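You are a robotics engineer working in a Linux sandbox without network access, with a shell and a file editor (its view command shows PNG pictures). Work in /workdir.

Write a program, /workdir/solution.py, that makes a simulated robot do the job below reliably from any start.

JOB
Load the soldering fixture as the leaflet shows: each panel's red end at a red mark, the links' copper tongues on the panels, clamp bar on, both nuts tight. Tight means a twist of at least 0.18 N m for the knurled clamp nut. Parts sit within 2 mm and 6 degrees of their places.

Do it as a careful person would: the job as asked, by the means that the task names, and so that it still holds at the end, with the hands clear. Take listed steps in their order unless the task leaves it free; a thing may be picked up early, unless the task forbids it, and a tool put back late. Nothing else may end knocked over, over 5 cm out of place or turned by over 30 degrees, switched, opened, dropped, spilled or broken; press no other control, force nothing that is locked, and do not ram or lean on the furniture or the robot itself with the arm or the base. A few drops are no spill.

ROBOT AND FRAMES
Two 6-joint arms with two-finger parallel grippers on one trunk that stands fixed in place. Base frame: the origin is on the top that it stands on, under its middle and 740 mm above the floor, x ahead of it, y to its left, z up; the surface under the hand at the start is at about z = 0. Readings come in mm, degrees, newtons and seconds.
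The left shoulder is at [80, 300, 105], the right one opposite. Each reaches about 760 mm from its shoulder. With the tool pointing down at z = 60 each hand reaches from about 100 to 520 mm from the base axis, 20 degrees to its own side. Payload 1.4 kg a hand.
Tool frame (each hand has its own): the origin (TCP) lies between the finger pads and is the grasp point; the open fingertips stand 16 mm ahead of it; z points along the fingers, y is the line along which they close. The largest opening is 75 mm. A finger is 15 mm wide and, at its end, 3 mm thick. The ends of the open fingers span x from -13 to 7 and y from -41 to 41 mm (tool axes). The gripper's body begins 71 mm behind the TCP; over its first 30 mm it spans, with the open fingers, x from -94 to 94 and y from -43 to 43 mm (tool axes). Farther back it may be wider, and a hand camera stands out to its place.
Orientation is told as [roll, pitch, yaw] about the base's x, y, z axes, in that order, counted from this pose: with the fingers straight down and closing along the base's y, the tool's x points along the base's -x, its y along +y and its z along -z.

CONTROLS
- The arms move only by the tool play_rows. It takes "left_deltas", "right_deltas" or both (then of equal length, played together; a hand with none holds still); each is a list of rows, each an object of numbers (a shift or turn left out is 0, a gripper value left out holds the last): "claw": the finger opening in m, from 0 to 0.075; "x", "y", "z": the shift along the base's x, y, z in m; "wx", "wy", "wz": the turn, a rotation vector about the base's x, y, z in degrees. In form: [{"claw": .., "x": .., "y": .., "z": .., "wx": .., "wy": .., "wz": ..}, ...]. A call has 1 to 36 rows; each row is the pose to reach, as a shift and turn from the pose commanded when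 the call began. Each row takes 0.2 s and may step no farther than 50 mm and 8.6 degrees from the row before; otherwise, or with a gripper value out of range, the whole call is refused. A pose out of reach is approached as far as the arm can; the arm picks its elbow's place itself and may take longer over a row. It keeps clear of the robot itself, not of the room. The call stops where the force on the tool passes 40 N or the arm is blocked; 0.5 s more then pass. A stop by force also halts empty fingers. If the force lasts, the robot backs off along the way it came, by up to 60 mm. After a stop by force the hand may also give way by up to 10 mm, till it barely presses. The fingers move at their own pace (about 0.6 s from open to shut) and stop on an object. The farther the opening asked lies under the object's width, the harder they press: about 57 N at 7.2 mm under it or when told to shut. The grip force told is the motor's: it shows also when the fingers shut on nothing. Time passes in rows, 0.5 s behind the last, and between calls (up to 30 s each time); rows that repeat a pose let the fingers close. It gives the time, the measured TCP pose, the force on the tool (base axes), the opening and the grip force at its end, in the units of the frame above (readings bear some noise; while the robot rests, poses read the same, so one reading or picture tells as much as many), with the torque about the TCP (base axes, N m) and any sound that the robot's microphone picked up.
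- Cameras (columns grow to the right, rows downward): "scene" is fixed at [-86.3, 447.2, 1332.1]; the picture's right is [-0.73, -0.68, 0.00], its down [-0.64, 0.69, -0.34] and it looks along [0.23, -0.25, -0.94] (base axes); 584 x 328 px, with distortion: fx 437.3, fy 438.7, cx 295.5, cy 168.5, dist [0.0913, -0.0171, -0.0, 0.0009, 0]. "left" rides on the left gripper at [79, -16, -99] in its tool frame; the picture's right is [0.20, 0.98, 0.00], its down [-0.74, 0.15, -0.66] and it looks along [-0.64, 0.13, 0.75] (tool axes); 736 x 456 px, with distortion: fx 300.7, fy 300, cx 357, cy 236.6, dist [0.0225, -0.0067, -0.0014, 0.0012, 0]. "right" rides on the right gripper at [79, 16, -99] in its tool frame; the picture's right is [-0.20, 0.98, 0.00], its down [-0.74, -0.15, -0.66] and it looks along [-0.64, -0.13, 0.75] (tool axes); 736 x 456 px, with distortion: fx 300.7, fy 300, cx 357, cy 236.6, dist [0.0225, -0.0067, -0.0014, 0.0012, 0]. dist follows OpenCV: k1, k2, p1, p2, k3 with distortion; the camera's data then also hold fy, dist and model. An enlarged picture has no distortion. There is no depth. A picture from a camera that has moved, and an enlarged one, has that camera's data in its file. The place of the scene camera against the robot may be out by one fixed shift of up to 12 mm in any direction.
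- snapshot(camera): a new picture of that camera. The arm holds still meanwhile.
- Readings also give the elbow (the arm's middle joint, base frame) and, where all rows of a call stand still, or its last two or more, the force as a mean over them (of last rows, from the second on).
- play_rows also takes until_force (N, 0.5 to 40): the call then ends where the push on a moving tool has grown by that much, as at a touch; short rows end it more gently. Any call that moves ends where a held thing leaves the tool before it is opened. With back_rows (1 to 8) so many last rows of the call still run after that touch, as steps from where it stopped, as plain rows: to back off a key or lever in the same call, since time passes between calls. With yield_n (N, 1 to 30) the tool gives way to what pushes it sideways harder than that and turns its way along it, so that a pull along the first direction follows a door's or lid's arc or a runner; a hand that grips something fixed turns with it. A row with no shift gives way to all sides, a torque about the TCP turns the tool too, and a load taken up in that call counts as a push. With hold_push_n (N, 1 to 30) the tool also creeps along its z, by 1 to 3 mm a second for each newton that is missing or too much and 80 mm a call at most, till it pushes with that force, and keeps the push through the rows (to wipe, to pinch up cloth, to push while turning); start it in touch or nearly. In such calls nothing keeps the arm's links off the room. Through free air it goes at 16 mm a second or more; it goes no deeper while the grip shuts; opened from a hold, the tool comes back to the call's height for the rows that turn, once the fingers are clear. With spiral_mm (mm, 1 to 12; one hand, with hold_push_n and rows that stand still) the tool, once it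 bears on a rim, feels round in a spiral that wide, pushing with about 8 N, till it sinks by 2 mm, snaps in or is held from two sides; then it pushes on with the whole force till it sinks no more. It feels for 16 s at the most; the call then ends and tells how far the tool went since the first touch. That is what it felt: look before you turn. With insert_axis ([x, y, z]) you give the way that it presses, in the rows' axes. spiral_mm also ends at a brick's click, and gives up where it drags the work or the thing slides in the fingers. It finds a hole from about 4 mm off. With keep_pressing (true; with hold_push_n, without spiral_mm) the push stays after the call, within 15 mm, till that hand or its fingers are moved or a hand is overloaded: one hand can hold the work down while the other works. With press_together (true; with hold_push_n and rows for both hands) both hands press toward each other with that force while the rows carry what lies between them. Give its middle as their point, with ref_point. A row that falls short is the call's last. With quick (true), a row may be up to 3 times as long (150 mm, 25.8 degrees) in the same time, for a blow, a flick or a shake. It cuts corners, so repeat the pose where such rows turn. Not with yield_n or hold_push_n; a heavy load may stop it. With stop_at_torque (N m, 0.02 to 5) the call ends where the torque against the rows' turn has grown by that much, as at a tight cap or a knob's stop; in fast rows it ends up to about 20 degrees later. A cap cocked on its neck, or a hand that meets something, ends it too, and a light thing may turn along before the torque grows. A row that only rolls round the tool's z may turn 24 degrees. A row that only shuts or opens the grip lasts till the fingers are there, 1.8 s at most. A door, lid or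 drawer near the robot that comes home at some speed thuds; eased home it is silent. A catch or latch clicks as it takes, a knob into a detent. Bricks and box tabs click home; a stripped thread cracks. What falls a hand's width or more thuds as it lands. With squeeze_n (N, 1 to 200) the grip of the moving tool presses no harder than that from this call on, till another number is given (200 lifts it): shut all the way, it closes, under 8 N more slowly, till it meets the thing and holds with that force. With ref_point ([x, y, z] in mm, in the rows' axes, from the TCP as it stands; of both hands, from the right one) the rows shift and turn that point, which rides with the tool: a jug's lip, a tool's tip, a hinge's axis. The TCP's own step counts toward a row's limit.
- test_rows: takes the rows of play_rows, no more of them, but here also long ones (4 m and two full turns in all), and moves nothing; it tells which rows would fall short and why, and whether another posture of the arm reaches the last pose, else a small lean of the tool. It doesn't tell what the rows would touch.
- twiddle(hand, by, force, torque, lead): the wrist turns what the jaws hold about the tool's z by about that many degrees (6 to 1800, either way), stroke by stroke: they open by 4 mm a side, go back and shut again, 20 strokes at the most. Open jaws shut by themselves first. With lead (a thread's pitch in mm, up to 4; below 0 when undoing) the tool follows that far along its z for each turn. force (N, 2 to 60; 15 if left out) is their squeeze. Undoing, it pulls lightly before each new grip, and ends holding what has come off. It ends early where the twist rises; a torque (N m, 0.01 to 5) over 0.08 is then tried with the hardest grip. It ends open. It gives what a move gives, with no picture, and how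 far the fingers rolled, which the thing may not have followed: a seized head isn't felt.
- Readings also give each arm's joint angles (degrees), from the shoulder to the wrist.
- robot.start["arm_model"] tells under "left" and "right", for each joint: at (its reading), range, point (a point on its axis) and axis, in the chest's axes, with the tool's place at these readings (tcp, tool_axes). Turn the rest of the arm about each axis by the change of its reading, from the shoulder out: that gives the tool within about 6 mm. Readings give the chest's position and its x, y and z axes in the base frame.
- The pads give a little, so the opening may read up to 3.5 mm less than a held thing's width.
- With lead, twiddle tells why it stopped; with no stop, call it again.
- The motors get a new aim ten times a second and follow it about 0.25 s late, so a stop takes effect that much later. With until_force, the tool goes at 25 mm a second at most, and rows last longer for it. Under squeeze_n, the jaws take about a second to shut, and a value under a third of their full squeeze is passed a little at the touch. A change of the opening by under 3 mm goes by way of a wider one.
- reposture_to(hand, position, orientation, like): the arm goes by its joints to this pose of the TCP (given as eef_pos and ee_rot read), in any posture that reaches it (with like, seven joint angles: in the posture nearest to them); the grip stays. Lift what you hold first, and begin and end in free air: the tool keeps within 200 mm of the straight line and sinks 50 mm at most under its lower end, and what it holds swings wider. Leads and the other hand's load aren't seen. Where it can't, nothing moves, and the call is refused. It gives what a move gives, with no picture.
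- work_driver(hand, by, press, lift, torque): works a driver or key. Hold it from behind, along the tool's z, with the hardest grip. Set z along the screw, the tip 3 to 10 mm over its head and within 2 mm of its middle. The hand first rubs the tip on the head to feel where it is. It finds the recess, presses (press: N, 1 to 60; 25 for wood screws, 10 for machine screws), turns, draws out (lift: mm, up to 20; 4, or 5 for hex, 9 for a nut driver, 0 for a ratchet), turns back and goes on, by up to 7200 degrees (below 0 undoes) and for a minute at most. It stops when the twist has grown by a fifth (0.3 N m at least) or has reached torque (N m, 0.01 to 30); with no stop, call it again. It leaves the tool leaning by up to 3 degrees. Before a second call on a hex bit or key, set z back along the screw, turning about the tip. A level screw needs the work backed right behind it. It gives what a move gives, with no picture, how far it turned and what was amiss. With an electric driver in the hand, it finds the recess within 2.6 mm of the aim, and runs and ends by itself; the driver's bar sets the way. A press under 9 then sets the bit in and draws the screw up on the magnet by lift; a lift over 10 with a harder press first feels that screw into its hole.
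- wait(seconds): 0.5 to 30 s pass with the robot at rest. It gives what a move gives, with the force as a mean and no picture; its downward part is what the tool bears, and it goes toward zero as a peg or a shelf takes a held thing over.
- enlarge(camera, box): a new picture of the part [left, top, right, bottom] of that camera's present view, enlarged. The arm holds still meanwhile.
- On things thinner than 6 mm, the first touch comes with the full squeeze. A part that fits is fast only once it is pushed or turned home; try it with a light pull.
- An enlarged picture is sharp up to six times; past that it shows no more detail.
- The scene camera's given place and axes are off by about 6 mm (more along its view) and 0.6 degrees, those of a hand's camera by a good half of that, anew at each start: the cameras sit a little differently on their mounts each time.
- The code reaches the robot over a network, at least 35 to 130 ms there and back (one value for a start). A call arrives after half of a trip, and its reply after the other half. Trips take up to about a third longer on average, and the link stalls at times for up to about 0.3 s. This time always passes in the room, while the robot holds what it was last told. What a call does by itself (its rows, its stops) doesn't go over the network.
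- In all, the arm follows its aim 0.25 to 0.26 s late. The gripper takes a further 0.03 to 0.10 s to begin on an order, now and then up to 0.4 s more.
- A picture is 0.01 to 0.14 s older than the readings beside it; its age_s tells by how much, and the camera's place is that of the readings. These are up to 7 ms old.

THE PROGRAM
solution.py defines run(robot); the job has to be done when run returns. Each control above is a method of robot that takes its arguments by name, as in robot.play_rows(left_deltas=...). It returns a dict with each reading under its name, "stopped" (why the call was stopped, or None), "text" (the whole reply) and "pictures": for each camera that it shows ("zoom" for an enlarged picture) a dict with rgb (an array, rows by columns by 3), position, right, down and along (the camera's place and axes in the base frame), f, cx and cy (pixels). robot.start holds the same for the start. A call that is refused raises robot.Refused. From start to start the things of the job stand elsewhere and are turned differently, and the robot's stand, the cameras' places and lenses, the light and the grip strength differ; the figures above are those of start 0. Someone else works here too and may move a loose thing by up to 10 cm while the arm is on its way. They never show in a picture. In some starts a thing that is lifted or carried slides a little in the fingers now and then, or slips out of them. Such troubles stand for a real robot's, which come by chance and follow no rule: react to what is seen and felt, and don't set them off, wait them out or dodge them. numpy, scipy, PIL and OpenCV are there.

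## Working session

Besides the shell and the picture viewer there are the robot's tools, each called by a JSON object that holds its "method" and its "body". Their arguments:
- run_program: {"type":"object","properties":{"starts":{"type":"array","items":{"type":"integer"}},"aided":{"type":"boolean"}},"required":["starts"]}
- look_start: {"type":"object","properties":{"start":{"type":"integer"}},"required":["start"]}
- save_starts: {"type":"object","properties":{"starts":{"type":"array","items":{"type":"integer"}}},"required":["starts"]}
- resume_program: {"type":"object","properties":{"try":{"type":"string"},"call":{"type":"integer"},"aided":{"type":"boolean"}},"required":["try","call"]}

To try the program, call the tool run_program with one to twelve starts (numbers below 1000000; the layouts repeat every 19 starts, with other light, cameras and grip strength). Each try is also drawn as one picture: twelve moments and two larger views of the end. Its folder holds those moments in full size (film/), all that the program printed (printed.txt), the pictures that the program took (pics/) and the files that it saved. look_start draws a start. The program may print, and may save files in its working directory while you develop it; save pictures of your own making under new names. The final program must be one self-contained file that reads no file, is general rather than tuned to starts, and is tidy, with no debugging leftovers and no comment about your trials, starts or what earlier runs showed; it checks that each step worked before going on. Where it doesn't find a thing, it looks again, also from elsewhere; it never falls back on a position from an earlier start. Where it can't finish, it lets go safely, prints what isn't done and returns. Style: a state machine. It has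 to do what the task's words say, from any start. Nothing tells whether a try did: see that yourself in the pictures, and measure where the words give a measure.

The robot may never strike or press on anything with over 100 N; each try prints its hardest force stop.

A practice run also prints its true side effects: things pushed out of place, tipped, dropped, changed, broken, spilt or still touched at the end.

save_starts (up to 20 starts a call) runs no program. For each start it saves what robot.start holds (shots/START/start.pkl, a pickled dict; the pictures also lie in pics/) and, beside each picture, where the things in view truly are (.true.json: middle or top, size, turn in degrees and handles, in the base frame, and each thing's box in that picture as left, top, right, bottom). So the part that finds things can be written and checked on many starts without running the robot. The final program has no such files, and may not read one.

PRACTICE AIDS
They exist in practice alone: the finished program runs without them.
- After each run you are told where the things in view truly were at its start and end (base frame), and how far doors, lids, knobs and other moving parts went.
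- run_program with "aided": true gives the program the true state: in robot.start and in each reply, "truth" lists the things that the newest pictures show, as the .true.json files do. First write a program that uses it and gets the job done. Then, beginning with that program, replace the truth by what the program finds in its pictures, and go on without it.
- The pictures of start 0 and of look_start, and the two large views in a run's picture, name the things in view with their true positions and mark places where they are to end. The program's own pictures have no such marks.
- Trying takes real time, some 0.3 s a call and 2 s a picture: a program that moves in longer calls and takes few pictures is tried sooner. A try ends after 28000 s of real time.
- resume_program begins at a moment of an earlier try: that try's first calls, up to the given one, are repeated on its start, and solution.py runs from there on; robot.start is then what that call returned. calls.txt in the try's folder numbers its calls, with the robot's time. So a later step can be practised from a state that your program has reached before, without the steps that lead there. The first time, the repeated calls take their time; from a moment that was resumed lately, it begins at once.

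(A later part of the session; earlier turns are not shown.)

View /workdir/view/m.png

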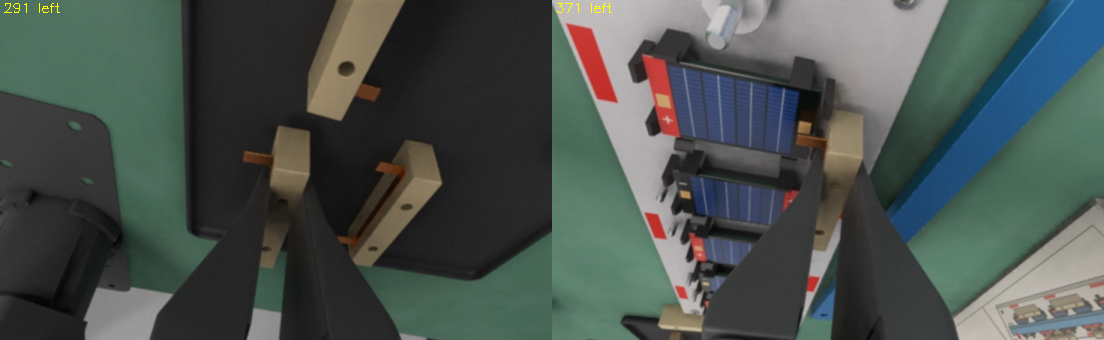

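```bash
cd /workdir && wc -l src/*.py && cat build.sh && cat cfg.py && cat src/i_job.py
```

```text
  101 src/a_geom.py
  288 src/b_shape.py
   61 src/c_things.py
  180 src/d_find.py
  125 src/e_kin.py
  237 src/f_arm.py
  196 src/g_bench.py
  225 src/h_plan.py
  552 src/i_job.py
 1965 total
#!/bin/bash
# build.sh [extra files...] : joins the sources (and any test files) into solution.py; without extras the trace lines go
cd /workdir
python3 - "$@" <<'P'
import glob,sys,re
t='\n\n\n'.join(open(f).read().strip('\n') for f in sorted(glob.glob('src/*.py'))+sys.argv[1:])+'\n'
if not sys.argv[1:]: t=re.sub(r'(?m)^ *trace\(.*\n','',t)
open('solution.py','w').write(t)
P
python3 -m py_compile solution.py && wc -l solution.py
CFG={}
# ----------------------------------------------------------------------------------------------
# The job, as a state machine. Each state is a method that returns the next state.
# ----------------------------------------------------------------------------------------------

MOST_SETBACKS = 10       # for one place
THREAD_START = 6.0       # how far over its seat a nut sits when it is put on
THREAD_PITCH = 1.0
TIGHT_READING = 0.33     # N m: the twist asked for, the wrist's own friction and a margin
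ROCKING_PUSH = 18.0      # N: keeps the tray down while a jammed link is rocked
ROCKING_TORQUE = 1.1     # N m: keeps the levering fingertip under the force that is allowed


class State(enum.Enum):
    FIT_CAMERAS = enum.auto()
    FIND_FIXTURE = enum.auto()
    CALIBRATE_ARMS = enum.auto()
    SURVEY = enum.auto()
    CHOOSE = enum.auto()
    SEARCH = enum.auto()
    APPROACH = enum.auto()
    SHOVE = enum.auto()
    LOOSEN = enum.auto()
    GRASP = enum.auto()
    CARRY = enum.auto()
    SET_DOWN = enum.auto()
    SEAT = enum.auto()
    TIGHTEN = enum.auto()
    VERIFY = enum.auto()
    INSPECT = enum.auto()
    RECOVER = enum.auto()
    FINISH = enum.auto()
    DONE = enum.auto()


class Job:
    def __init__(self, robot):
        self.bench = Bench()
        readings = dict(robot.start)
        self.arms = [Arm(robot, side, readings, self.bench.calibration) for side in ("left", "right")]
        self.place, self.plan = self.bench.places[0], None
        self.held = None     # the pose of the part in the hand, in the tool's frame
        self.failed_state = None
        self.last_seen = None     # where a part was when it went missing

    def run(self, state=State.FIT_CAMERAS):
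        while state is not State.DONE:
            trace("STATE", self, state)
            try:
                state = getattr(self, state.name.lower())()
            except Setback as setback:
                print(f"Setback with the {self.place.name}: {setback}.")
                self.place.setbacks += 1
                if state is not State.RECOVER:
                    self.failed_state = state
                state = State.RECOVER if self.place.setbacks <= MOST_SETBACKS + 2 else State.FINISH

    @property
    def arm(self):
        """The arm at work."""
        return self.arms[0]

    @property
    def kind(self):
        return self.place.kind

    def use(self, arm):
        """Makes this the arm at work, with the other one out of its way."""
        if arm is not self.arm:
            self.arms.reverse()
        self.arms[1].park()

    def look_from(self, arm, pose):
        self.use(arm)
        arm.travel(pose, ROAMING_HEIGHT, FULL_OPENING)
        return arm.look()

    # Getting to know the robot and the bench.

    def fit_cameras(self):
        for arm in self.arms:
            for swing, roll in ((25, -90), (50, -45), (75, -90), (40, 0), (0, -90)):
                arm.travel(arm.lookout(swing, roll=roll), ROAMING_HEIGHT, FULL_OPENING)
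                if arm.fit_mount(arm.look()):
                    break
            trace("mount", arm.side, swing, difference(arm.mount, arm.given_mount))
        return State.FIND_FIXTURE

    def find_fixture(self):
        for radius, swing, arm in itertools.product((240, 310), (-10, -40, 20, -60, 45), self.arms):
            view = self.look_from(arm, arm.lookout(swing, radius))
            fit = find_fixture(view, angle_doubt=4.0)
            trace("find", view, fit)
            if fit:
                self.bench.calibration.begin(fit.world, self.arms)
                return State.CALIBRATE_ARMS
        print("The fixture was not found.")
        return State.FINISH

    def calibrate_arms(self):
        points = apply(self.bench.fixture, list(itertools.product((-55, 0, 55), range(-170, 171, 34), [PLATE_TOP])))
        for arm in list(self.arms):
            sightings = 0
            for pose in itertools.islice(lookouts(arm, points), 7):
                view = self.look_from(arm, pose)
                fit = find_fixture(view, 2.0 if sightings else 4.0, near=self.bench.fixture)
                trace("calibrate", view, fit)
                if fit:
                    self.bench.calibration.add(arm, inverse(arm.mount @ fit.pose))
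                    view.pose = arm.pose @ arm.mount
                    self.bench.scan(view)
                    sightings += 1
                if sightings == 3:
                    break
        return State.SURVEY

    def look_for(self, kinds, middle, reach, looks):
        for arm, pose in itertools.islice(search_round(self.arms, self.arm, middle, reach), looks):
            if not any(self.bench.lacks(kind) for kind in kinds):
                break
            self.bench.scan(self.look_from(arm, pose))

    def survey(self):
        self.look_for(KINDS, place_of(self.bench.fixture), reach=450, looks=12)
        return State.CHOOSE

    # Fetching a part.

    def choose(self):
        self.place = next((place for place in self.bench.places if not place.filled), self.place)
        if self.place.filled or self.place.setbacks > MOST_SETBACKS:
            return State.FINISH
        if self.place.screwing_arm:
            return State.TIGHTEN
        if self.bench.lacks(self.kind):
            return State.SEARCH
        self.plan = choose_plan(self.bench, self.arms, self.place)
        trace("plan", self.place.name, self.plan)
        if not self.plan:
            self.bench.parts = [part for part in self.bench.parts if part.kind is not self.kind]
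            self.place.setbacks += 2
            raise Setback(f"no {self.kind.name} is within reach")
        return State.APPROACH

    def search(self):
        middle, reach = (place_of(self.bench.fixture), 450) if self.last_seen is None else (self.last_seen, 110)
        self.look_for([self.kind], middle, reach, looks=14)
        self.last_seen = None
        if self.bench.lacks(self.kind):
            print(f"A {self.kind.name} was not found.")
            self.place.setbacks += 4
        return State.CHOOSE

    def lose(self, part, near):
        self.bench.forget(part)
        self.last_seen, self.plan = near * (1, 1, 0), None

    def approach(self):
        self.use(self.plan.arm)
        part, before = self.plan.part, place_of(self.plan.part.pose)
        part.merit = 0.0
        view = self.look_from(self.arm, at_height(part.pose @ self.plan.grasp, ROAMING_HEIGHT))
        if part not in self.bench.scan(view):
            self.lose(part, before)
            raise Setback("the part is not where it was")
        self.plan = plan_for(self.bench, self.arms, part, self.place, takers=[self.arm])
        trace("approach", place_of(part.pose) - before, self.plan)
        if not self.plan:
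            raise Setback("the part lies otherwise than it seemed to")
        if self.kind is BARS and part.pose[2, 3] < 9 and crowding(self.bench, part, part.pose @ self.plan.grasp) > 20:
            return State.SHOVE
        return State.LOOSEN if part.jammed else State.GRASP

    def shove(self):
        """The bar lies so close to something that no finger fits between: moves it on the table."""
        bar = self.plan.part
        plan = shove_plan(self.bench, self.arms, bar)
        trace("shove", plan, plan and plan.grasp)
        if not plan:
            raise Setback("there is no room for the fingers beside the bar")
        arm, way, self.plan, bar.merit = plan.arm, inverse(bar.pose) @ plan.goal, plan, 0.0
        opening = BARS.opening if abs(plan.grasp[0, 3]) < BARS.radius else 0
        self.bench.scan(self.look_from(arm, at_height(bar.pose @ plan.grasp, ROAMING_HEIGHT)))
        arm.move(shift(z=BARS.height + 5) @ bar.pose @ plan.grasp, opening)
        arm.settle(level(bar.pose, 0) @ plan.grasp, 1.5)
        arm.set_opening(0, squeeze_n=BARS.squeeze)
        bar.pose = level(bar.pose, 0) @ way
        arm.settle(bar.pose @ plan.grasp, 6)
        trace("shoved", difference(bar.pose @ plan.grasp, arm.pose), arm.force, arm.opening)
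        arm.set_opening(opening)
        arm.move(shift(z=BARS.height + 10) @ arm.pose)
        self.place.setbacks += 1
        return State.CHOOSE

    def hover(self):
        """Goes to just over the part and finds it anew from there."""
        kind, part = self.kind, self.plan.part
        over = part.pose @ self.plan.grasp @ shift(z=kind.tip_height - kind.height - 7)
        self.arm.travel(over, ROAMING_HEIGHT, kind.opening)
        return self.see_under_hand(part, tilt_doubt=kind.doubt[3] / 2)

    def see_under_hand(self, part, tilt_doubt):
        view, kind = self.arm.look(place_of(part.pose)), part.kind
        fit = locate(view, kind.shape, kind.either_way(part.pose), (4, 4, 3, tilt_doubt, tilt_doubt, 3), span=10)
        trace("pregrasp", view, fit, part.pose)
        if not good(fit, 0.6) or abs(difference(fit.world, part.pose)[5]) > 20:
            raise Setback("the part does not lie under the hand as it seemed to")
        part.pose = fit.world
        return view

    def rock(self, way, wander):
        """Grips a link, levers it over a fingertip that rests on the tray, and back. Gives the torque that it took.

        wander: how it has moved with the tray so far; the rocking draws it back.
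        """
        arm, torques = self.arm, []
        arm.settle(wander @ way[0], 2.0)
        with arm.pressing(ROCKING_PUSH) as press_to:
            press_to(wander @ way[0])
            arm.set_opening(0, squeeze_n=200)
            if not -4.5 < arm.opening - LINKS.width < 7:
                raise Setback("the fingers did not close on the link")
            for pose in way[1:]:
                press_to(pose)
                torques.append(abs(arm.tip_torque @ pose[:3, 0]))
                if torques[-1] > ROCKING_TORQUE:
                    break
            trace("rocked", np.array(torques) * 10, arm.force, difference(pose, arm.pose)[:3])
            for pose in way[:len(torques):2][::-1]:
                press_to(pose)
            trace("  back", arm.tip_torque @ pose[:3, 0], arm.force, difference(pose, arm.pose)[:3])
        arm.set_opening(LINKS.width + 12)
        return max(torques)

    def draw_outward(self, part):
        """Draws a jammed link, and the tray with it, just far enough from the arm's base to be rocked."""
        arm, grip = self.arm, part.pose @ self.plan.grasp
        outward = unit(arm.extent(grip)[0] - arm.linkage.base[:2])
        needed = next((mm for mm in range(0, 24, 2) if rocking_ways(arm, shift(*mm * outward) @ part.pose)), 24)
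        part.pose = shift(*(needed + 6) * outward) @ part.pose
        arm.settle(grip, 1.5)
        arm.set_opening(0, squeeze_n=LINKS.squeeze)
        arm.settle(part.pose @ self.plan.grasp, 2.0)
        arm.set_opening(LINKS.opening)

    def loosen(self):
        """A link that lies across the tray's rim may be jammed on it: rocks it until it gives easily."""
        arm, part, easy_strokes = self.arm, self.plan.part, 0
        self.hover()
        if not rocking_ways(arm, part.pose):
            self.draw_outward(part)
        origin = level(part.pose, 0)
        for way in itertools.islice(itertools.cycle(rocking_ways(arm, origin)), 40):
            torque = self.rock(way, level(part.pose, 0) @ inverse(origin))
            self.see_under_hand(part, tilt_doubt=8)
            easy_strokes = easy_strokes + 1 if torque < 0.4 * ROCKING_TORQUE else 0
            if easy_strokes == 2:
                arm.move(shift(z=LINKS.height + 7) @ arm.pose)
                return State.GRASP
        raise Setback("the link is jammed on the tray's rim")

    def grasp(self):
        arm, kind, part, grasp = self.arm, self.kind, self.plan.part, self.plan.grasp
        before = self.hover()
        goal = part.pose @ grasp
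        if length(apply(inverse(goal), place_of(arm.pose))[:2]) > 3:
            arm.settle(goal @ shift(z=kind.tip_height - kind.height - 5), 2.0)
        arm.settle(goal, 1.2)
        if lies_flat(kind, part.pose):
            arm.move(shift(z=-3) @ goal)
        trace("at grasp", difference(goal, arm.pose), arm.force)
        arm.set_opening(0, squeeze_n=kind.squeeze)
        trace("closed", arm.opening, difference(goal, arm.pose), arm.force, arm.readings[arm.side + "_finger_force"])
        self.held = inverse(grasp)
        if not self.holding():
            raise Setback("the fingers did not close on the part")
        if kind is LINKS:
            arm.move(goal @ shift(z=-17), pace=6)
            part.jammed = tray_follows(before, arm.look(place_of(part.pose)), part.pose, arm.pose @ self.held)
        if part.jammed:
            arm.move(goal, pace=4)
            self.let_go()
            self.place.setbacks += 2
            return State.CHOOSE
        return State.CARRY

    def holding(self):
        return self.held is not None and -4.5 < self.arm.opening - self.kind.width < 2

    def carry(self):
        top = max(CARRY_HEIGHT, self.bench.assembly.corners[:, 2].max() + 9)
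        goal = shift(z=self.kind.entry + 8 if self.plan.direct else 12) @ self.plan.goal
        self.arm.travel(goal @ inverse(self.held), top + inverse(self.held)[2, 3])
        return State.SEAT if self.plan.direct else State.SET_DOWN

    def see_held(self, view, others=()):
        """Finds how the part sits in the fingers; gives its pose in the base frame."""
        if not self.holding():
            raise Setback("the part has left the fingers")
        tool, shape = self.arm.pose, self.kind.shape
        doubt = (3, 3, 3, 2.5, 2.5, 2) if self.kind is NUTS else (4, 0.6, 2.5, 0.8, 3, 0.7)
        fit = locate(view, shape, [tool @ self.held], doubt, others, span=5)
        if not good(fit, 0.85):
            pivots = [tool @ shift(z=10) @ turn(y=angle) @ shift(z=drop - 10) @ self.held
                      for angle in (-24, -12, 0, 12, 24) for drop in (0, 5)]
            fits = [fit, locate(view, shape, pivots, 2 * np.array(doubt), others, span=12.5, finalists=5)]
            fit = max(filter(None, fits), key=lambda fit: fit.merit, default=None)
        trace("held", view, fit, tool @ self.held)
        if not good(fit, 0.6, 18):
            raise Setback("the part is not seen in the fingers")
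        self.held = inverse(tool) @ fit.world
        return fit.world

    def let_go(self):
        """Opens the fingers a little and lifts them clear of the part."""
        self.arm.set_opening(min(max(self.arm.opening, self.kind.width) + 10, FULL_OPENING))
        self.held = None
        rise = min(self.kind.height - self.kind.tip_height + 12, ROAMING_HEIGHT - self.arm.pose[2, 3])
        if rise > 0:
            self.arm.move(shift(z=rise) @ self.arm.pose, pace=12)

    def set_down(self):
        arm, part = self.arm, self.plan.part
        if self.failed_state is not State.SET_DOWN:
            self.see_held(arm.look(place_of(arm.pose @ self.held)))
        goal = self.plan.goal @ inverse(self.held)
        goal = shift(z=max(0.0, -apply(goal, (0, 0, FINGER_TIP))[2])) @ goal
        arm.move(shift(z=3) @ goal, pace=6)
        arm.touch_down(goal)
        trace("set down", difference(goal, arm.pose), arm.force)
        self.let_go()
        part.pose, part.merit, part.rim, self.failed_state = self.plan.goal, 0.0, (), None
        self.place.setbacks += 0.5
        return State.CHOOSE

    # Putting a part in its place.

    def near_stud(self):
        """The top of the stud that is nearer to the resting arm."""
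        return min(apply(self.bench.fixture, [(0, y, STUD_TOP) for y in (-STUD_Y, STUD_Y)]),
                   key=lambda stud: length(stud - self.arms[1].linkage.base))

    def see_bar_end(self, bar):
        """The hand that holds the bar sees neither hole, so the other one corrects its pose on the fixture."""
        helper, bench = self.arms[1], self.bench
        view = helper.look(0.8 * self.near_stud() + 0.2 * place_of(bench.fixture), zoom=2.2)
        hand = finger_shape(BARS.width), self.arm.pose
        fixture = bench.sight_fixture(helper, view, [hand, (BAR, bench.fixture @ bar)], learn=False)
        fit = locate(view, BAR, [fixture @ bar @ shift(x) for x in range(-21, 22, 3)], (10, 0.4, 0.8, 0.5, 0.5, 0.15),
                     [hand, (bench.assembly, fixture)], finalists=5)
        trace("bar end", view, fit, fixture @ bar, fit and fit.spread)
        if not good(fit, 0.45, 20) or fit.spread[0] > 1.5:
            raise Setback("the bar's end is not seen")
        return inverse(fixture) @ fit.world

    def gauge(self, second_look=True):
        """Looks at the held part and the fixture together; gives the poses of both."""
        arm, bench = self.arm, self.bench
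        if second_look:
            with contextlib.suppress(Setback):
                return self.gauge(second_look=False)
        view = arm.look(place_of(arm.pose @ self.held))
        fixture = bench.sight_fixture(arm, view, [(self.kind.shape, arm.pose @ self.held)])
        part = self.see_held(view, [(bench.assembly, fixture)])
        if self.kind is BARS:
            part = fixture @ self.see_bar_end(inverse(fixture) @ part)
            self.held = inverse(arm.pose) @ part
        return fixture, part

    def aim_part(self, fixture, part, height):
        """Moves the held part to this height over its place."""
        self.arm.move(shift(z=height) @ self.place.home(fixture, part) @ inverse(self.held), pace=4)

    def lower(self, fixture, part):
        """Lowers a lined-up part, feeling for the way in; tells whether it went home, else lifts it again."""
        kind, place = self.kind, self.place
        bottom = THREAD_START if kind is NUTS else 0.0
        aim = height = place.error(fixture, part)[2]
        for _ in range(6):
            entered = height + kind.span * math.radians(abs(place.error(fixture, part)[4])) < kind.entry - 3.5
            deeper = min(aim - 2, bottom - 1.5 if entered else max(kind.entry - 8, bottom - 1.5))
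            self.aim_part(fixture, part, height + deeper - aim)
            aim, (fixture, part) = deeper, self.gauge()
            height = place.error(fixture, part)[2]
            trace("push", place.error(fixture, part), aim, self.arm.force)
            if height - bottom < (kind.drop if height - aim > 4.5 else 0.8):
                if place.holds(fixture, shift(z=-height) @ part):
                    return True
            if height - aim > 9 or place.offset(fixture, part) > 3:
                break
        self.aim_part(fixture, part, height + kind.entry + 4 - aim)
        return False

    def seat(self):
        """Lines the part up just over its guides, then lowers it; if it catches, starts over."""
        arm, helper, kind = *self.arms, self.kind
        if kind is BARS:
            points = self.near_stud() + box(-40, 40, -50, 50, -30, 0)
            poses = list(lookouts(helper, points, avoid=arm))[:3]
            helper.travel(poses[int(self.place.setbacks) % len(poses)], ROAMING_HEIGHT, FULL_OPENING)
        for attempt in range(14):
            fixture, part = self.gauge()
            height, offset = self.place.error(fixture, part)[2], self.place.offset(fixture, part)
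            trace("seat", self.place.error(fixture, part), offset, arm.force)
            if offset > kind.tolerance + 0.06 * attempt or height > kind.entry + 4.5:
                self.aim_part(fixture, part, kind.entry + 2.5)
            elif self.lower(fixture, part):
                return State.TIGHTEN if kind is NUTS else State.VERIFY
        raise Setback("the part does not go into its place")

    def nut_height(self, expected):
        """Looks at the nut on its stud; gives the pose of its seat and how far over it the nut is."""
        bench = self.bench
        nut = self.place.pose @ shift(z=expected)
        view = self.arm.look(place_of(bench.fixture @ nut))
        fixture = bench.sight_fixture(self.arm, view, [(NUT, bench.fixture @ nut)])
        fit = locate(view, NUT, [fixture @ nut], (0.2, 0.2, 4, 0.5, 0.5, 1), [(bench.assembly, fixture)])
        trace("nut", view, fit, fixture @ self.place.pose)
        if not good(fit, 0.6, 18) or length(self.place.error(fixture, fit.world)[:2]) > 1:
            self.place.screwing_arm, self.last_seen = None, place_of(fixture @ nut)
            raise Setback("the nut is not on its stud")
        return shift(*place_of(fixture @ self.place.pose)), self.place.error(fixture, fit.world)[2]

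    def turn_nut(self, axis, step, rows):
        """Turns the gripped nut clockwise, following its thread; tells whether the hand is still centred on it."""
        arm = self.arm
        start = inverse(axis) @ arm.pose
        poses = [axis @ turn(z=-angle) @ shift(z=-THREAD_PITCH * angle / 360) @ start
                 for angle in step * np.arange(1, rows + 1)]
        arm.follow(list(itertools.takewhile(arm.can_reach, poses)))
        trace("turned", rows, difference(inverse(axis) @ arm.pose @ TOOL_DOWN, np.eye(4)), arm.force, arm.twist, arm.opening)
        return length(difference(arm.pose, axis)[:2]) < 4.5

    def stroke(self, seat, height, squeeze):
        """Turns the nut briskly while it is well over the bar, then step by step. Tells whether it is tight."""
        arm = self.arm
        arm.swivel(seat, stroke_start(arm, seat @ shift(z=height)), NUTS.opening)
        arm.set_opening(0, squeeze_n=squeeze)
        if abs(arm.opening - NUTS.width) > 4:
            raise Setback("the fingers missed the nut")
        free_rows = int(np.clip((height - 0.2) / THREAD_PITCH * 360 / STROKE_STEP, 0, STROKE_ROWS))
        centred = self.turn_nut(seat, STROKE_STEP, free_rows)
        for _ in range(STROKE_ROWS - free_rows):
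            if centred and arm.twist < TIGHT_READING:
                centred = self.turn_nut(seat, STROKE_STEP / 3, 2)
        tight = arm.twist >= TIGHT_READING
        arm.set_opening(NUTS.opening)
        return tight

    def tighten(self):
        """Turns the nut down until it bears on the bar and feels tight in two grips running."""
        place, height, proofs = self.place, THREAD_START, 0
        if self.held is None:
            self.use(place.screwing_arm)
            over = stroke_start(self.arm, self.bench.fixture @ place.pose @ shift(z=THREAD_START + 12))
            self.arm.travel(over, ROAMING_HEIGHT, NUTS.opening)
            height = THREAD_START / 2
        else:
            self.turn_nut(shift(*place_of(self.arm.pose @ self.held)), 8, 12)
            self.arm.set_opening(NUTS.opening)
            self.bench.forget(self.plan.part)
            self.held, self.plan, place.screwing_arm = None, None, self.arm
        for stroke in range(32):
            if stroke < 2 or stroke % 4 == 0 or height < 0.9:
                seat, height = self.nut_height(height)
            if stroke == 4 and height > THREAD_START - 0.4:
                place.screwing_arm = None
                raise Setback("the nut does not take the thread")
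            proofs = proofs + 1 if self.stroke(seat, height, squeeze=max(35, 2 * stroke)) else 0
            if proofs == 2:
                return State.VERIFY
            height = max(height - THREAD_PITCH * STROKE_STEP * STROKE_ROWS / 360, 0.0)
        raise Setback("the nut does not get tight")

    def verify(self):
        """Lets go and looks at the part from close by; where that view is unclear, an inspection decides."""
        arm, bench, place = self.arm, self.bench, self.place
        self.let_go()
        view = arm.look(place_of(bench.fixture @ place.pose))
        fixture = bench.sight_fixture(arm, view, [(self.kind.shape, bench.fixture @ place.pose)])
        doubt = (1.5, 1.5, 3, 3, 3, 3) if self.kind is PANELS else (0.4, 0.4, 3, 0.7, 1, 1)
        fit = locate(view, self.kind.shape, [fixture @ place.pose], doubt, [(bench.assembly, fixture)])
        trace("verify", view, fit, fixture @ place.pose)
        certain = good(fit, 0.65, 18) and place.holds(fixture, fit.world)
        if good(fit, 0.9) and not place.holds(fixture, fit.world, slack=1.0):
            raise Setback("the part did not stay in its place")
        place.filled, place.play = True, inverse(fixture @ place.pose) @ fit.world if certain else shift()
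        if self.plan:
            bench.forget(self.plan.part)
        self.plan = None
        bench.update_assembly()
        return State.CHOOSE if certain and (bench.open_places(self.kind) or self.kind is BARS) else State.INSPECT

    def inspect(self):
        """After each sort of part: is everything that was put in still there?"""
        bench = self.bench
        unchecked = [place for place in bench.places if place.filled]
        for attempt in range(6):
            points = apply(bench.fixture, np.vstack([apply(place.pose, box(-25, 25, -15, 15, 0, 10))
                                                     for place in unchecked]))
            arm = min(self.arms, key=lambda arm: length(points.mean(axis=0) - arm.linkage.base))
            view = self.look_from(arm, list(lookouts(arm, points))[max(attempt - 1, 0)])
            fixture = bench.sight_fixture(arm, view)
            unchecked = [place for place in unchecked if not bench.shows_filled(view, fixture, place)]
            trace("unchecked", [place.name for place in unchecked])
            if not unchecked:
                return State.CHOOSE
        for place in unchecked:
            print(f"The {place.name} is no longer in its place.")
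            place.filled, place.setbacks = False, place.setbacks + 3
            self.last_seen = place_of(bench.fixture @ place.pose)
        bench.update_assembly()
        return State.CHOOSE

    # When a step has not worked, and the end.

    def recover(self):
        arm, bench = self.arm, self.bench
        if self.failed_state in (State.FIT_CAMERAS, State.FIND_FIXTURE, State.CALIBRATE_ARMS):
            return self.failed_state
        fetching = self.failed_state in (State.APPROACH, State.SHOVE, State.LOOSEN, State.GRASP)
        if self.plan and fetching:
            arm.failed_poses.append(self.plan.part.pose @ self.plan.grasp)
        if self.holding():
            arm.failed_poses.append(self.plan.goal @ self.plan.grasp)
            part = self.plan.part
            origin, part.pose = part.pose, arm.pose @ self.held
            self.plan = (relay_plan(bench, self.arms, part, self.place, [(arm, inverse(self.held), 0.0)])
                         or dataclasses.replace(self.plan, goal=origin, direct=False))
            part.pose = origin
            self.use(arm)
            return State.CARRY
        if self.plan and not fetching:
            self.lose(self.plan.part, place_of(arm.pose))
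        self.let_go()
        bench.scan(self.look_from(arm, at_height(arm.pose, ROAMING_HEIGHT)))
        return State.CHOOSE

    def finish(self):
        with contextlib.suppress(Setback):
            if self.holding():
                self.arm.touch_down(at_height(self.arm.pose, FINGER_TIP))
            self.let_go()
        for arm in self.arms:
            with contextlib.suppress(Setback):
                arm.park()
        missing = [place.name for place in self.bench.places if not place.filled]
        print("Not done: " + ", ".join(missing) + "." if missing else "The fixture is loaded and both nuts are tight.")
        return State.DONE


def run(robot):
    Job(robot).run()
```

```bash
cd /workdir && cat src/h_plan.py src/f_arm.py
```

```text
# ----------------------------------------------------------------------------------------------
# Planning: where to look from, which hand takes which part how, and where it puts it down.
# ----------------------------------------------------------------------------------------------

CARRY_HEIGHT = STUD_TOP + 11       # of a carried part's underside
STEEPEST_LEAN = 22.0               # of a hand that goes along with a part which lies aslant
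STROKE_STEP, STROKE_ROWS = 12, 14  # of the hand as it turns a nut
ROCKING_ANGLE = 24                 # of a link that is jammed on the tray's rim
TRAY_FLOOR = 4.0
RELAY_COST = 30.0
IMPOSSIBLE = 1e4


@dataclasses.dataclass(eq=False)
class Plan:
    arm: Arm
    part: Part
    grasp: np.ndarray    # the tool's pose in the part's frame
    goal: np.ndarray     # the part's pose at the end, in the base frame
    direct: bool         # whether the goal is the part's place, rather than a spot on the table
    cost: float


def in_sight(arm, pose, points):
    """How large these points' surroundings would show in the hand's camera; 0 where hidden."""
    seen = apply(inverse(pose @ arm.mount), points)
    hidden = np.isfinite(finger_shape(FULL_OPENING).cast(inverse(arm.mount), seen)[0])
    return (arm.lens.inside(arm.lens.project(seen), 35) & ~hidden) * 300 / np.linalg.norm(seen, axis=1)


def lookout_settings(arm):
    settings = itertools.product(range(-75, 91, 15), (200, 260, 320), range(-90, 91, 45))
    return [np.array(setting) for setting in settings
            if arm.margin(arm.lookout(*setting)) > 3 and arm.room(arm.lookout(*setting)) > 30]


def lookouts(arm, points, avoid=None):
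    """Poses with a good view of the points, the best first, each unlike the ones before it.

    avoid: the other arm, if it is not parked.
    """
    def apart(pose):
        return np.linalg.norm(arm.extent(pose)[:, None] - avoid.extent(avoid.pose), axis=2).min() > 170

    settings = [setting for setting in lookout_settings(arm) if avoid is None or apart(arm.lookout(*setting))]
    settings.sort(key=lambda setting: -in_sight(arm, arm.lookout(*setting), points).sum())
    while settings:
        best = settings[0]
        yield arm.lookout(*best)
        settings = [setting for setting in settings if length((setting - best) / (30, 100, 70)) > 1]


def search_round(arms, arm, middle, reach):
    """(arm, pose) after (arm, pose) that together cover the table, beginning round a point of it."""
    cells = TABLE_CELLS[6:46:3, ::3].reshape(-1, 3)
    interest = 1 / (1 + (np.linalg.norm(cells - middle, axis=1) / reach) ** 4)
    options = [(other, other.lookout(*setting)) for other in arms for setting in lookout_settings(other)]
    cover = np.array([np.clip(3 * in_sight(*option, cells) - 2, 0, 0.85) for option in options])
    while True:
        best = np.argmax(cover @ interest * [1.0 if other is arm else 0.6 for other, _ in options])
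        yield options[best]
        arm, interest, cover[best] = options[best][0], interest * (1 - cover[best]), 0


def strain(arm, part_pose, grasp):
    """How awkward it is to hold a part so and to lift it: 0 if easy, IMPOSSIBLE if it can't be done."""
    tool = part_pose @ grasp
    lifted = shift(z=max(CARRY_HEIGHT - part_pose[2, 3], ROAMING_HEIGHT - tool[2, 3])) @ tool
    margin, room = min(arm.margin(tool) - 2, arm.margin(lifted)), arm.room(tool)
    if margin < 1 or room < 0:
        return IMPOSSIBLE
    failures = sum(length(difference(tool, pose)) < 12 for pose in arm.failed_poses)
    cramp = max(0.0, 30 - room, CLEAR_OF_TRUNK - tool[0, 3])
    return max(0.0, 8 - margin) + cramp / 6 + overhang(tool) / 3 + 15 * failures


def lies_flat(kind, pose):
    """Whether this is a panel with no room under its edges, so that the fingertips have to touch the table."""
    return kind is PANELS and pose[2, 3] < 8


def grasps(kind, pose):
    """The ways to hold a part that lies so, as (grasp, cost). A leaning hand reaches farther."""
    tip = 0.0 if lies_flat(kind, pose) else kind.tip_height
    yaws = range(0, 360, 15) if kind is NUTS else (0, 180)
    leans = (0,) if lies_flat(kind, pose) else kind.leans
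    rightings = (max(0.0, tilt_of(pose) - STEEPEST_LEAN), tilt_of(pose)) if tilt_of(pose) > 10 else (0.0,)
    for righting, yaw, lean, aside in itertools.product(rightings, yaws, leans, kind.asides):
        tips = shift(aside, 0, tip + abs(lean) / 12) @ turn(*righting * unit(np.cross(UP, pose[2, :3]))) @ turn(z=yaw)
        grasp = tips @ shift(-max(lean, 0) / 4.5) @ turn(y=lean) @ shift(x=-1.5, z=FINGER_TIP) @ TOOL_DOWN
        skew = max(abs((pose @ grasp)[2, 1]), abs(grasp[2, 1]))
        yield grasp, (abs(lean) + righting) / 2 + abs(aside) / 2.5 + 250 * max(0.0, skew - 0.12)


def crowding(bench, part, tool):
    """The cost of what stands where the open fingers come down to take a part."""
    sweep = np.linspace(part.kind.width / 2 + 2, part.kind.opening / 2 + 4, 4)
    points = apply(tool, [(x, side * y, z) for side in (-1, 1) for y in sweep
                          for x, z in ((6, 16), (0, 16), (-6, 16), (6, 6), (-14, 6), (-24, -4))])
    room = bench.clearance(points, but=part)
    if len(part.rim):
        room = min(room, np.linalg.norm(points[:, None] - part.rim, axis=2).min() - 2)
    return 3 * max(0.0, 4 - room) ** 1.5


def ways_to_take(bench, arms, part):
    """(arm, grasp, cost) for each way to pick a part up. The first arm is the one at work."""
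    for (grasp, cost), arm in itertools.product(grasps(part.kind, part.pose), arms):
        cost += strain(arm, part.pose, grasp) + (0 if arm is arms[0] else 2)
        if cost < IMPOSSIBLE and not arm.meets_body(part.pose @ grasp):
            yield arm, grasp, cost + crowding(bench, part, part.pose @ grasp)


def direct_plans(bench, part, place, ways):
    goals = [bench.fixture @ place.pose @ turn(z=twin) for twin in place.kind.twins]
    if place.kind is BARS:
        goals = [place.home(bench.fixture, part.pose)]
    if place.kind is NUTS:
        ways = [way for way in ways if tilt_of(way[1] @ TOOL_DOWN) < 5]
    for (arm, grasp, cost), goal in itertools.product(ways, goals):
        cost += strain(arm, goal, grasp) + length((place_of(goal) - arm.linkage.base)[:2]) / 200
        if place.kind is NUTS and cost < IMPOSSIBLE:
            cost += (abs(arm.angles_for(goal @ grasp)[5]) / 30 + length(place_of(goal) - arm.linkage.base) / 100
                     + min(strain(arm, goal @ turn(z=yaw), grasp) for yaw in (-85, 85)))
        if cost < IMPOSSIBLE:
            yield Plan(arm, part, grasp, goal, True, cost)


def cheapest(plans):
    return min(plans, key=lambda plan: plan.cost, default=None)


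def relay_plan(bench, arms, part, place, ways):
    """A move to a free spot of the table from which one of the hands can bring the part home."""
    kind, home = part.kind, bench.fixture @ place.pose
    on_table = list(grasps(kind, np.eye(4)))[::6 * len(kind.leans) if kind is NUTS else 1]
    finishes = [cheapest(direct_plans(bench, part, place, [(arm, *grasp)])) for arm in arms for grasp in on_table]
    finishes = [finish for finish in finishes if finish]
    if kind is NUTS:
        ways = [way for arm in arms for way in sorted((way for way in ways if way[0] is arm), key=lambda way: way[2])[:1]]
    yaws = [yaw_of(place.home(bench.fixture, part.pose))] if kind is BARS else range(0, 360, 30)

    def detour(spot):
        return (length(spot - place_of(part.pose)) + length(spot - place_of(home))) / 100

    best = None
    for spot in sorted(bench.free_spots(min(kind.radius, 36) + 12, but=part), key=detour):
        if best and best.cost < detour(spot) + 4:
            break
        for goal in (shift(*spot) @ turn(z=yaw) for yaw in yaws):
            first = cheapest(Plan(arm, part, grasp, goal, False, cost + strain(arm, goal, grasp))
                             for arm, grasp, cost in ways)
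            if first and first.cost < IMPOSSIBLE and finishes and (kind is not BARS or bench.has_room(part, goal)):
                first.cost += detour(spot) + min(last.cost + strain(last.arm, goal, last.grasp) for last in finishes)
                if first.cost < (best.cost if best else IMPOSSIBLE):
                    best = first
    return best


def plan_for(bench, arms, part, place, takers):
    """The move that brings a part to a place, or else nearer to it, in one of the takers' hands."""
    ways = list(ways_to_take(bench, takers, part))
    plan = cheapest(direct_plans(bench, part, place, ways))
    if plan and plan.cost < RELAY_COST + min(cost for _, _, cost in ways):
        return plan
    return relay_plan(bench, arms, part, place, ways) or plan


def choose_plan(bench, arms, place):
    """The next move for a place, sharing the parts out so that few need a second grip."""
    parts, costs = bench.loose(place.kind), []
    for part in parts:
        ways = list(ways_to_take(bench, arms, part))
        costs.append([min([plan.cost for plan in direct_plans(bench, part, other, ways)] + [RELAY_COST])
                      for other in bench.open_places(place.kind)])
    chosen = linear_sum_assignment(np.transpose(costs))[1][0]
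    order = sorted(range(len(parts)),
                   key=lambda i: (not bench.on_fixture(parts[i]), parts[i].jammed, i != chosen, costs[i][0]))
    return next(filter(None, (plan_for(bench, arms, parts[i], place, arms) for i in order)), None)


def shove_plan(bench, arms, bar):
    """Draws the bar aside by an end that stands free; failing that, pushes it along until one does."""
    def crowding_at(tool):
        return crowding(bench, bar, bar.pose @ tool)

    plans = []
    for (middle, cost), end in itertools.product(grasps(BARS, bar.pose), (-1, 1)):
        grasp = shift(end * (BARS.radius - 13)) @ middle
        push = next((mm for mm in range(0, 120, 5) if crowding_at(shift(end * mm) @ grasp) < 3), IMPOSSIBLE)
        way = min((shift(y=-25), shift(y=25)), key=lambda way: crowding_at(way @ middle))
        if push:
            ahead = apply(bar.pose, [(end * (BARS.radius + push + mm), 0, 0) for mm in (0, 10, 20)])
            cost += 40 + push + 30 * np.sum(~bench.is_bare(ahead))
            grasp, way = shift(-end * (BARS.radius + 20)) @ middle, shift(end * (push + 22))
        plans += [Plan(arm, bar, grasp, bar.pose @ way, False,
                       cost + strain(arm, bar.pose, grasp) + strain(arm, bar.pose @ way, grasp)) for arm in arms]
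    return cheapest(plan for plan in plans if plan.cost < IMPOSSIBLE)


def rocking_ways(arm, link):
    """For each side to which it can be done: the poses of a hand that levers a link over one fingertip."""
    options, fingertips = [], {side: shift(y=-side * (LINKS.width / 2 + 2)) for side in (1, -1)}
    for lean, yaw in itertools.product((0, 8, 16), (0, 180)):
        grasp = turn(z=yaw) @ shift(-lean / 5, 0, lean / 12) @ turn(y=lean) @ shift(z=FINGER_TIP) @ TOOL_DOWN
        ways = [[level(link, TRAY_FLOOR + 2) @ fingertip @ turn(x=side * angle) @ inverse(fingertip) @ grasp
                 for angle in range(0, ROCKING_ANGLE + 1, 4)] for side, fingertip in fingertips.items()]
        options.append([way for way in ways if all(map(arm.can_reach, way))])
    return max(options, key=len)


def stroke_start(arm, nut):
    """The grip on a nut from which the hand can turn it clockwise the farthest."""
    def grip(yaw):
        return nut @ turn(z=yaw) @ shift(z=NUTS.tip_height + FINGER_TIP) @ TOOL_DOWN

    yaws = range(0, 360, STROKE_STEP)
    reachable = {yaw for yaw in yaws if arm.can_reach(grip(yaw))}

    def merit(yaw):
        stroke = [(yaw - STROKE_STEP * row) % 360 for row in range(STROKE_ROWS + 2)]
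        rows = len(list(itertools.takewhile(reachable.__contains__, stroke)))
        return rows, -abs(arm.angles_for(grip(stroke[len(stroke) // 2]))[5])

    return grip(max(yaws, key=merit))
# ----------------------------------------------------------------------------------------------
# One arm with its gripper and camera.
# ----------------------------------------------------------------------------------------------

FINGER_TIP = 16.0
FULL_OPENING = 75.0
ROAMING_HEIGHT = 80.0     # of an empty hand's TCP
CLEAR_OF_TRUNK = 180.0    # the x beyond which a hand cannot meet the beam that carries the arms
LEAFLET_FOOT = 410.0      # the x beyond which the leaflet's board may stand
LEAFLET_SLOPE = 0.53      # at which that board leans back


class Setback(Exception):
    """A step did not work; the state machine lets go, looks again and retries."""


class Stopped(Setback):
    """A move ended early: the hand met something, or lost what it held."""


def overhang(pose):
    """How far the gripper's body reaches into the space where the leaflet may stand."""
    corners = apply(pose, box(-94, 94, -72, 72, -71, -101))
    return max(0.0, (corners[:, 0] - LEAFLET_SLOPE * corners[:, 2]).max() - LEAFLET_FOOT)


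class Arm:
    def __init__(self, robot, side, readings, calibration):
        self.robot, self.side, self.readings, self.calibration = robot, side, readings, calibration
        self.linkage = Linkage(robot.start["arm_model"][side], robot.start["chest position"])
        self.outward = math.copysign(1, self.linkage.base[1])
        self.start_pose, self.failed_poses = self.read_pose, []
        self.lens = View(robot.start["pictures"][side])
        self.given_mount = self.mount = inverse(self.read_pose) @ self.lens.read_pose

    @property
    def read_pose(self):
        roll, pitch, yaw = self.readings[f"{self.side}_ee_rot"]
        return (shift(*self.readings[f"{self.side}_eef_pos"])
                @ turn(z=yaw) @ turn(y=pitch) @ turn(x=roll) @ TOOL_DOWN)

    @property
    def pose(self):
        """Where the tool truly is, as far as the calibration tells."""
        return self.calibration.true_pose(self, self.read_pose)

    @property
    def opening(self):
        return self.readings[f"{self.side}_grip_width"]

    @property
    def force(self):
        return np.array(self.readings[f"{self.side}_force"])

    @property
    def torque(self):
        return np.array(self.readings[f"{self.side}_wrist_torque"])

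    @property
    def tip_torque(self):
        return self.torque - np.cross(self.pose[:3, 2] * FINGER_TIP / 1000, self.force)

    @property
    def twist(self):
        """The torque against a clockwise turn about the vertical, in N m."""
        return self.torque[2]

    def angles_for(self, pose):
        return self.calibration.read_angles(self, pose)

    def as_read(self, pose):
        return self.linkage.pose(self.angles_for(pose))

    def margin(self, pose):
        return self.linkage.margin(self.angles_for(pose))

    def room(self, pose):
        """How many mm the camera and the wrist have to spare from the arms' bases and the camera pole."""
        base = self.linkage.base[:2]
        posts = np.array([base, base * (1, -1), (0, 0)])
        gaps = np.linalg.norm(self.extent(pose)[:, None] - posts, axis=2)
        return float((gaps - ((85, 110, 75), (128, 140, 95))).min())

    def can_reach(self, pose):
        return self.margin(pose) > 2 and self.room(pose) > 0

    def meets_body(self, pose):
        """Close to the trunk, asks the robot itself whether the hand can get there."""
        if pose[0, 3] > CLEAR_OF_TRUNK and self.room(pose) > 30:
            return False
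        start, end = self.read_pose, self.as_read(shift(z=-2) @ pose)
        way = self.way(start, at_height(end, ROAMING_HEIGHT), np.arange(1, 9) / 8) + [end]
        text = self.call("test_rows", **self.rows(steps_along(start, way)))["text"]
        return f"{len(way)} (row" in text and "other arm" not in text

    def way(self, start, end, shares):
        """Poses between two, bowed away from the arm's base and from the leaflet."""
        least, most = min(self.room(start), self.room(end), 15), max(overhang(start), overhang(end))
        poses = [shift(*unit((place_of(pose) - self.linkage.base)[:2]) * 1.2 * max(0.0, least - self.room(pose))) @ pose
                 for pose in self.linkage.path(start, end, shares)]
        return [shift(x=min(0.0, most - overhang(pose))) @ pose for pose in poses]

    def extent(self, pose):
        """The camera and the wrist, seen from above."""
        return apply(pose, [place_of(self.given_mount), self.linkage.wrist])[:, :2]

    def call(self, control, **arguments):
        try:
            reply = getattr(self.robot, control)(**arguments)
        except self.robot.Refused as refusal:
            raise Setback(f"{control} was refused: {refusal}") from refusal
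        self.readings.update(reply)
        return reply

    def rows(self, steps, opening=None):
        rows = [dict(zip(("x", "y", "z", "wx", "wy", "wz"), map(float, np.r_[step[:3] / 1000, step[3:]])))
                for step in np.array(steps, float)]
        if opening is not None:
            rows[0]["claw"] = opening / 1000
        return {f"{self.side}_deltas": rows}

    def play(self, steps, opening=None, **options):
        reply = self.call("play_rows", **self.rows(steps, opening), **options)
        if reply["stopped"]:
            raise Stopped(f"the {self.side} arm was {reply['stopped']}")
        shortfall = re.search(r"short by ([\d.]+) mm and ([\d.]+) degrees", reply["text"])
        trace("reach", shortfall and [line for line in reply["text"].splitlines() if "out of reach" in line])
        if shortfall and max(float(shortfall[1]), float(shortfall[2])) > 8:
            raise Setback(f"the {self.side} hand cannot get there")

    def set_opening(self, opening, **options):
        self.play([np.zeros(6)], opening, **options)

    def move(self, goal, opening=None, pace=40.0):
        """Goes to a true pose, by at most pace mm a row."""
        start, end = self.read_pose, self.as_read(goal)
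        rough = self.way(start, end, np.linspace(0, 1, 9))
        steps = np.array([difference(b, a) for a, b in zip(rough, rough[1:])]).reshape(-1, 2, 3)
        count = math.ceil(8 * (np.linalg.norm(steps, axis=2) / (pace, 7.5)).max() + 1e-6)
        sizes = np.ones(count) if count < 3 else np.r_[0.5, np.ones(count - 1), 0.5, 0.2]
        poses = self.way(start, end, np.cumsum(sizes) / sizes.sum())
        while poses:
            batch, poses = poses[:22], poses[22:]
            self.play([difference(pose, start) for pose in batch], opening)
            start, opening = batch[-1], None

    def follow(self, poses, opening=None):
        """Goes through true poses, one a row."""
        if poses:
            self.play(steps_along(self.read_pose, map(self.as_read, poses)), opening, quick=True)

    @contextlib.contextmanager
    def pressing(self, push):
        """Gives a function that takes the hand to a pose while it pushes down with about that force."""
        aim, lead = self.pose, np.zeros(3)

        def aim_at(pose):
            nonlocal aim
            step, aim = difference(self.as_read(pose), self.as_read(aim)), pose
            self.play([step / 2, step], quick=True)

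        def press_to(pose):
            behind = difference(aim, self.pose)[:2] - lead[:2]
            lead[:] = np.clip(lead + 0.6 * np.r_[behind, self.force[2] - push], (-12, -12, -40), (12, 12, 0))
            aim_at(shift(*lead) @ pose)

        try:
            yield press_to
        except Stopped:
            aim = self.pose
            raise
        finally:
            aim_at(self.pose)

    def swivel(self, axis, goal, opening):
        """Goes to a pose by turning round a vertical axis, with the open fingers about a thing on it."""
        angle = (self.linkage.angles(goal) - self.linkage.angles(self.pose))[[0, 5]].sum()
        sizes = np.r_[0.5, np.ones(math.ceil(abs(angle) / 18)), 0.5, 0.2]
        turns_left = (np.cumsum(sizes) / sizes.sum() - 1) * angle
        self.follow([axis @ turn(z=left) @ inverse(axis) @ goal for left in turns_left], opening)
        self.settle(goal, 2.5)

    def touch_down(self, goal):
        """Lowers the hand, a little past the goal if need be, until something bears it."""
        height = math.inf
        with contextlib.suppress(Stopped):
            while goal[2, 3] - 6 < self.pose[2, 3] < height - 1.5:
                height = self.pose[2, 3]
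                self.move(at_height(goal, height - 4), pace=2)

    def travel(self, goal, height, opening=None):
        """Rises to a height, crosses over at it on this side of the leaflet and comes down to the goal."""
        if length(difference(goal, self.pose)[:2]) > 12 or length(difference(goal, self.pose)[3:]) > 12:
            first, last = (at_height(pose, max(pose[2, 3], height)) for pose in (self.pose, goal))
            stages = [self.pose, first, shift(x=-overhang(first)) @ first, shift(x=-overhang(last)) @ last, last]
            for before, stage in zip(stages, stages[1:]):
                if min(length(difference(stage, before)), length(difference(stage, goal))) > 5:
                    self.move(stage)
        self.move(goal, opening)

    def lookout(self, swing, radius=270.0, roll=-90.0):
        """A high pose to look from; swing and roll count away from the other arm."""
        return (shift(*self.linkage.base[:2]) @ turn(z=swing * self.outward) @ shift(radius, 0, 135)
                @ turn(z=roll * self.outward) @ TOOL_DOWN)

    def park(self):
        if length(difference(self.lookout(45), self.pose)) > 25:
            self.travel(self.lookout(45), ROAMING_HEIGHT)

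    def settle(self, goal, tolerance):
        """Corrects what friction leaves over, until the readings say that the goal is reached."""
        for _ in range(3):
            error = difference(goal, self.pose)
            if max(length(error[:2]), abs(error[2]) / 1.5, length(error[3:]) / 1.5) < tolerance:
                return
            self.move(goal, pace=15)

    def look(self, at=None, zoom=1.6):
        """A view from the hand's camera: all of it, or enlarged round a point of the base frame."""
        camera = self.pose @ self.mount
        if at is None:
            view = View(self.call("snapshot", camera=self.side)["pictures"][self.side])
        else:
            area = self.lens.area(apply(inverse(camera), at), zoom)
            view = View(self.call("enlarge", camera=self.side, box=area)["pictures"]["zoom"])
        view.pose = camera
        view.fingers = [(finger_shape(round(self.opening) + 0.01), inverse(self.mount))]
        return view

    def fit_mount(self, view):
        """Finds how the camera sits on the gripper from the open fingers' outline."""
        fit = Fit(view, finger_shape(FULL_OPENING), inverse(self.given_mount), (4, 4, 4, 0.2, 0.2, 0.2),
                  reaches=(36, 20, 12, 8, 4, 3), spacing=4)
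        if fit.share < 0.8:
            return False
        self.mount = inverse(fit.pose)
        return True
```

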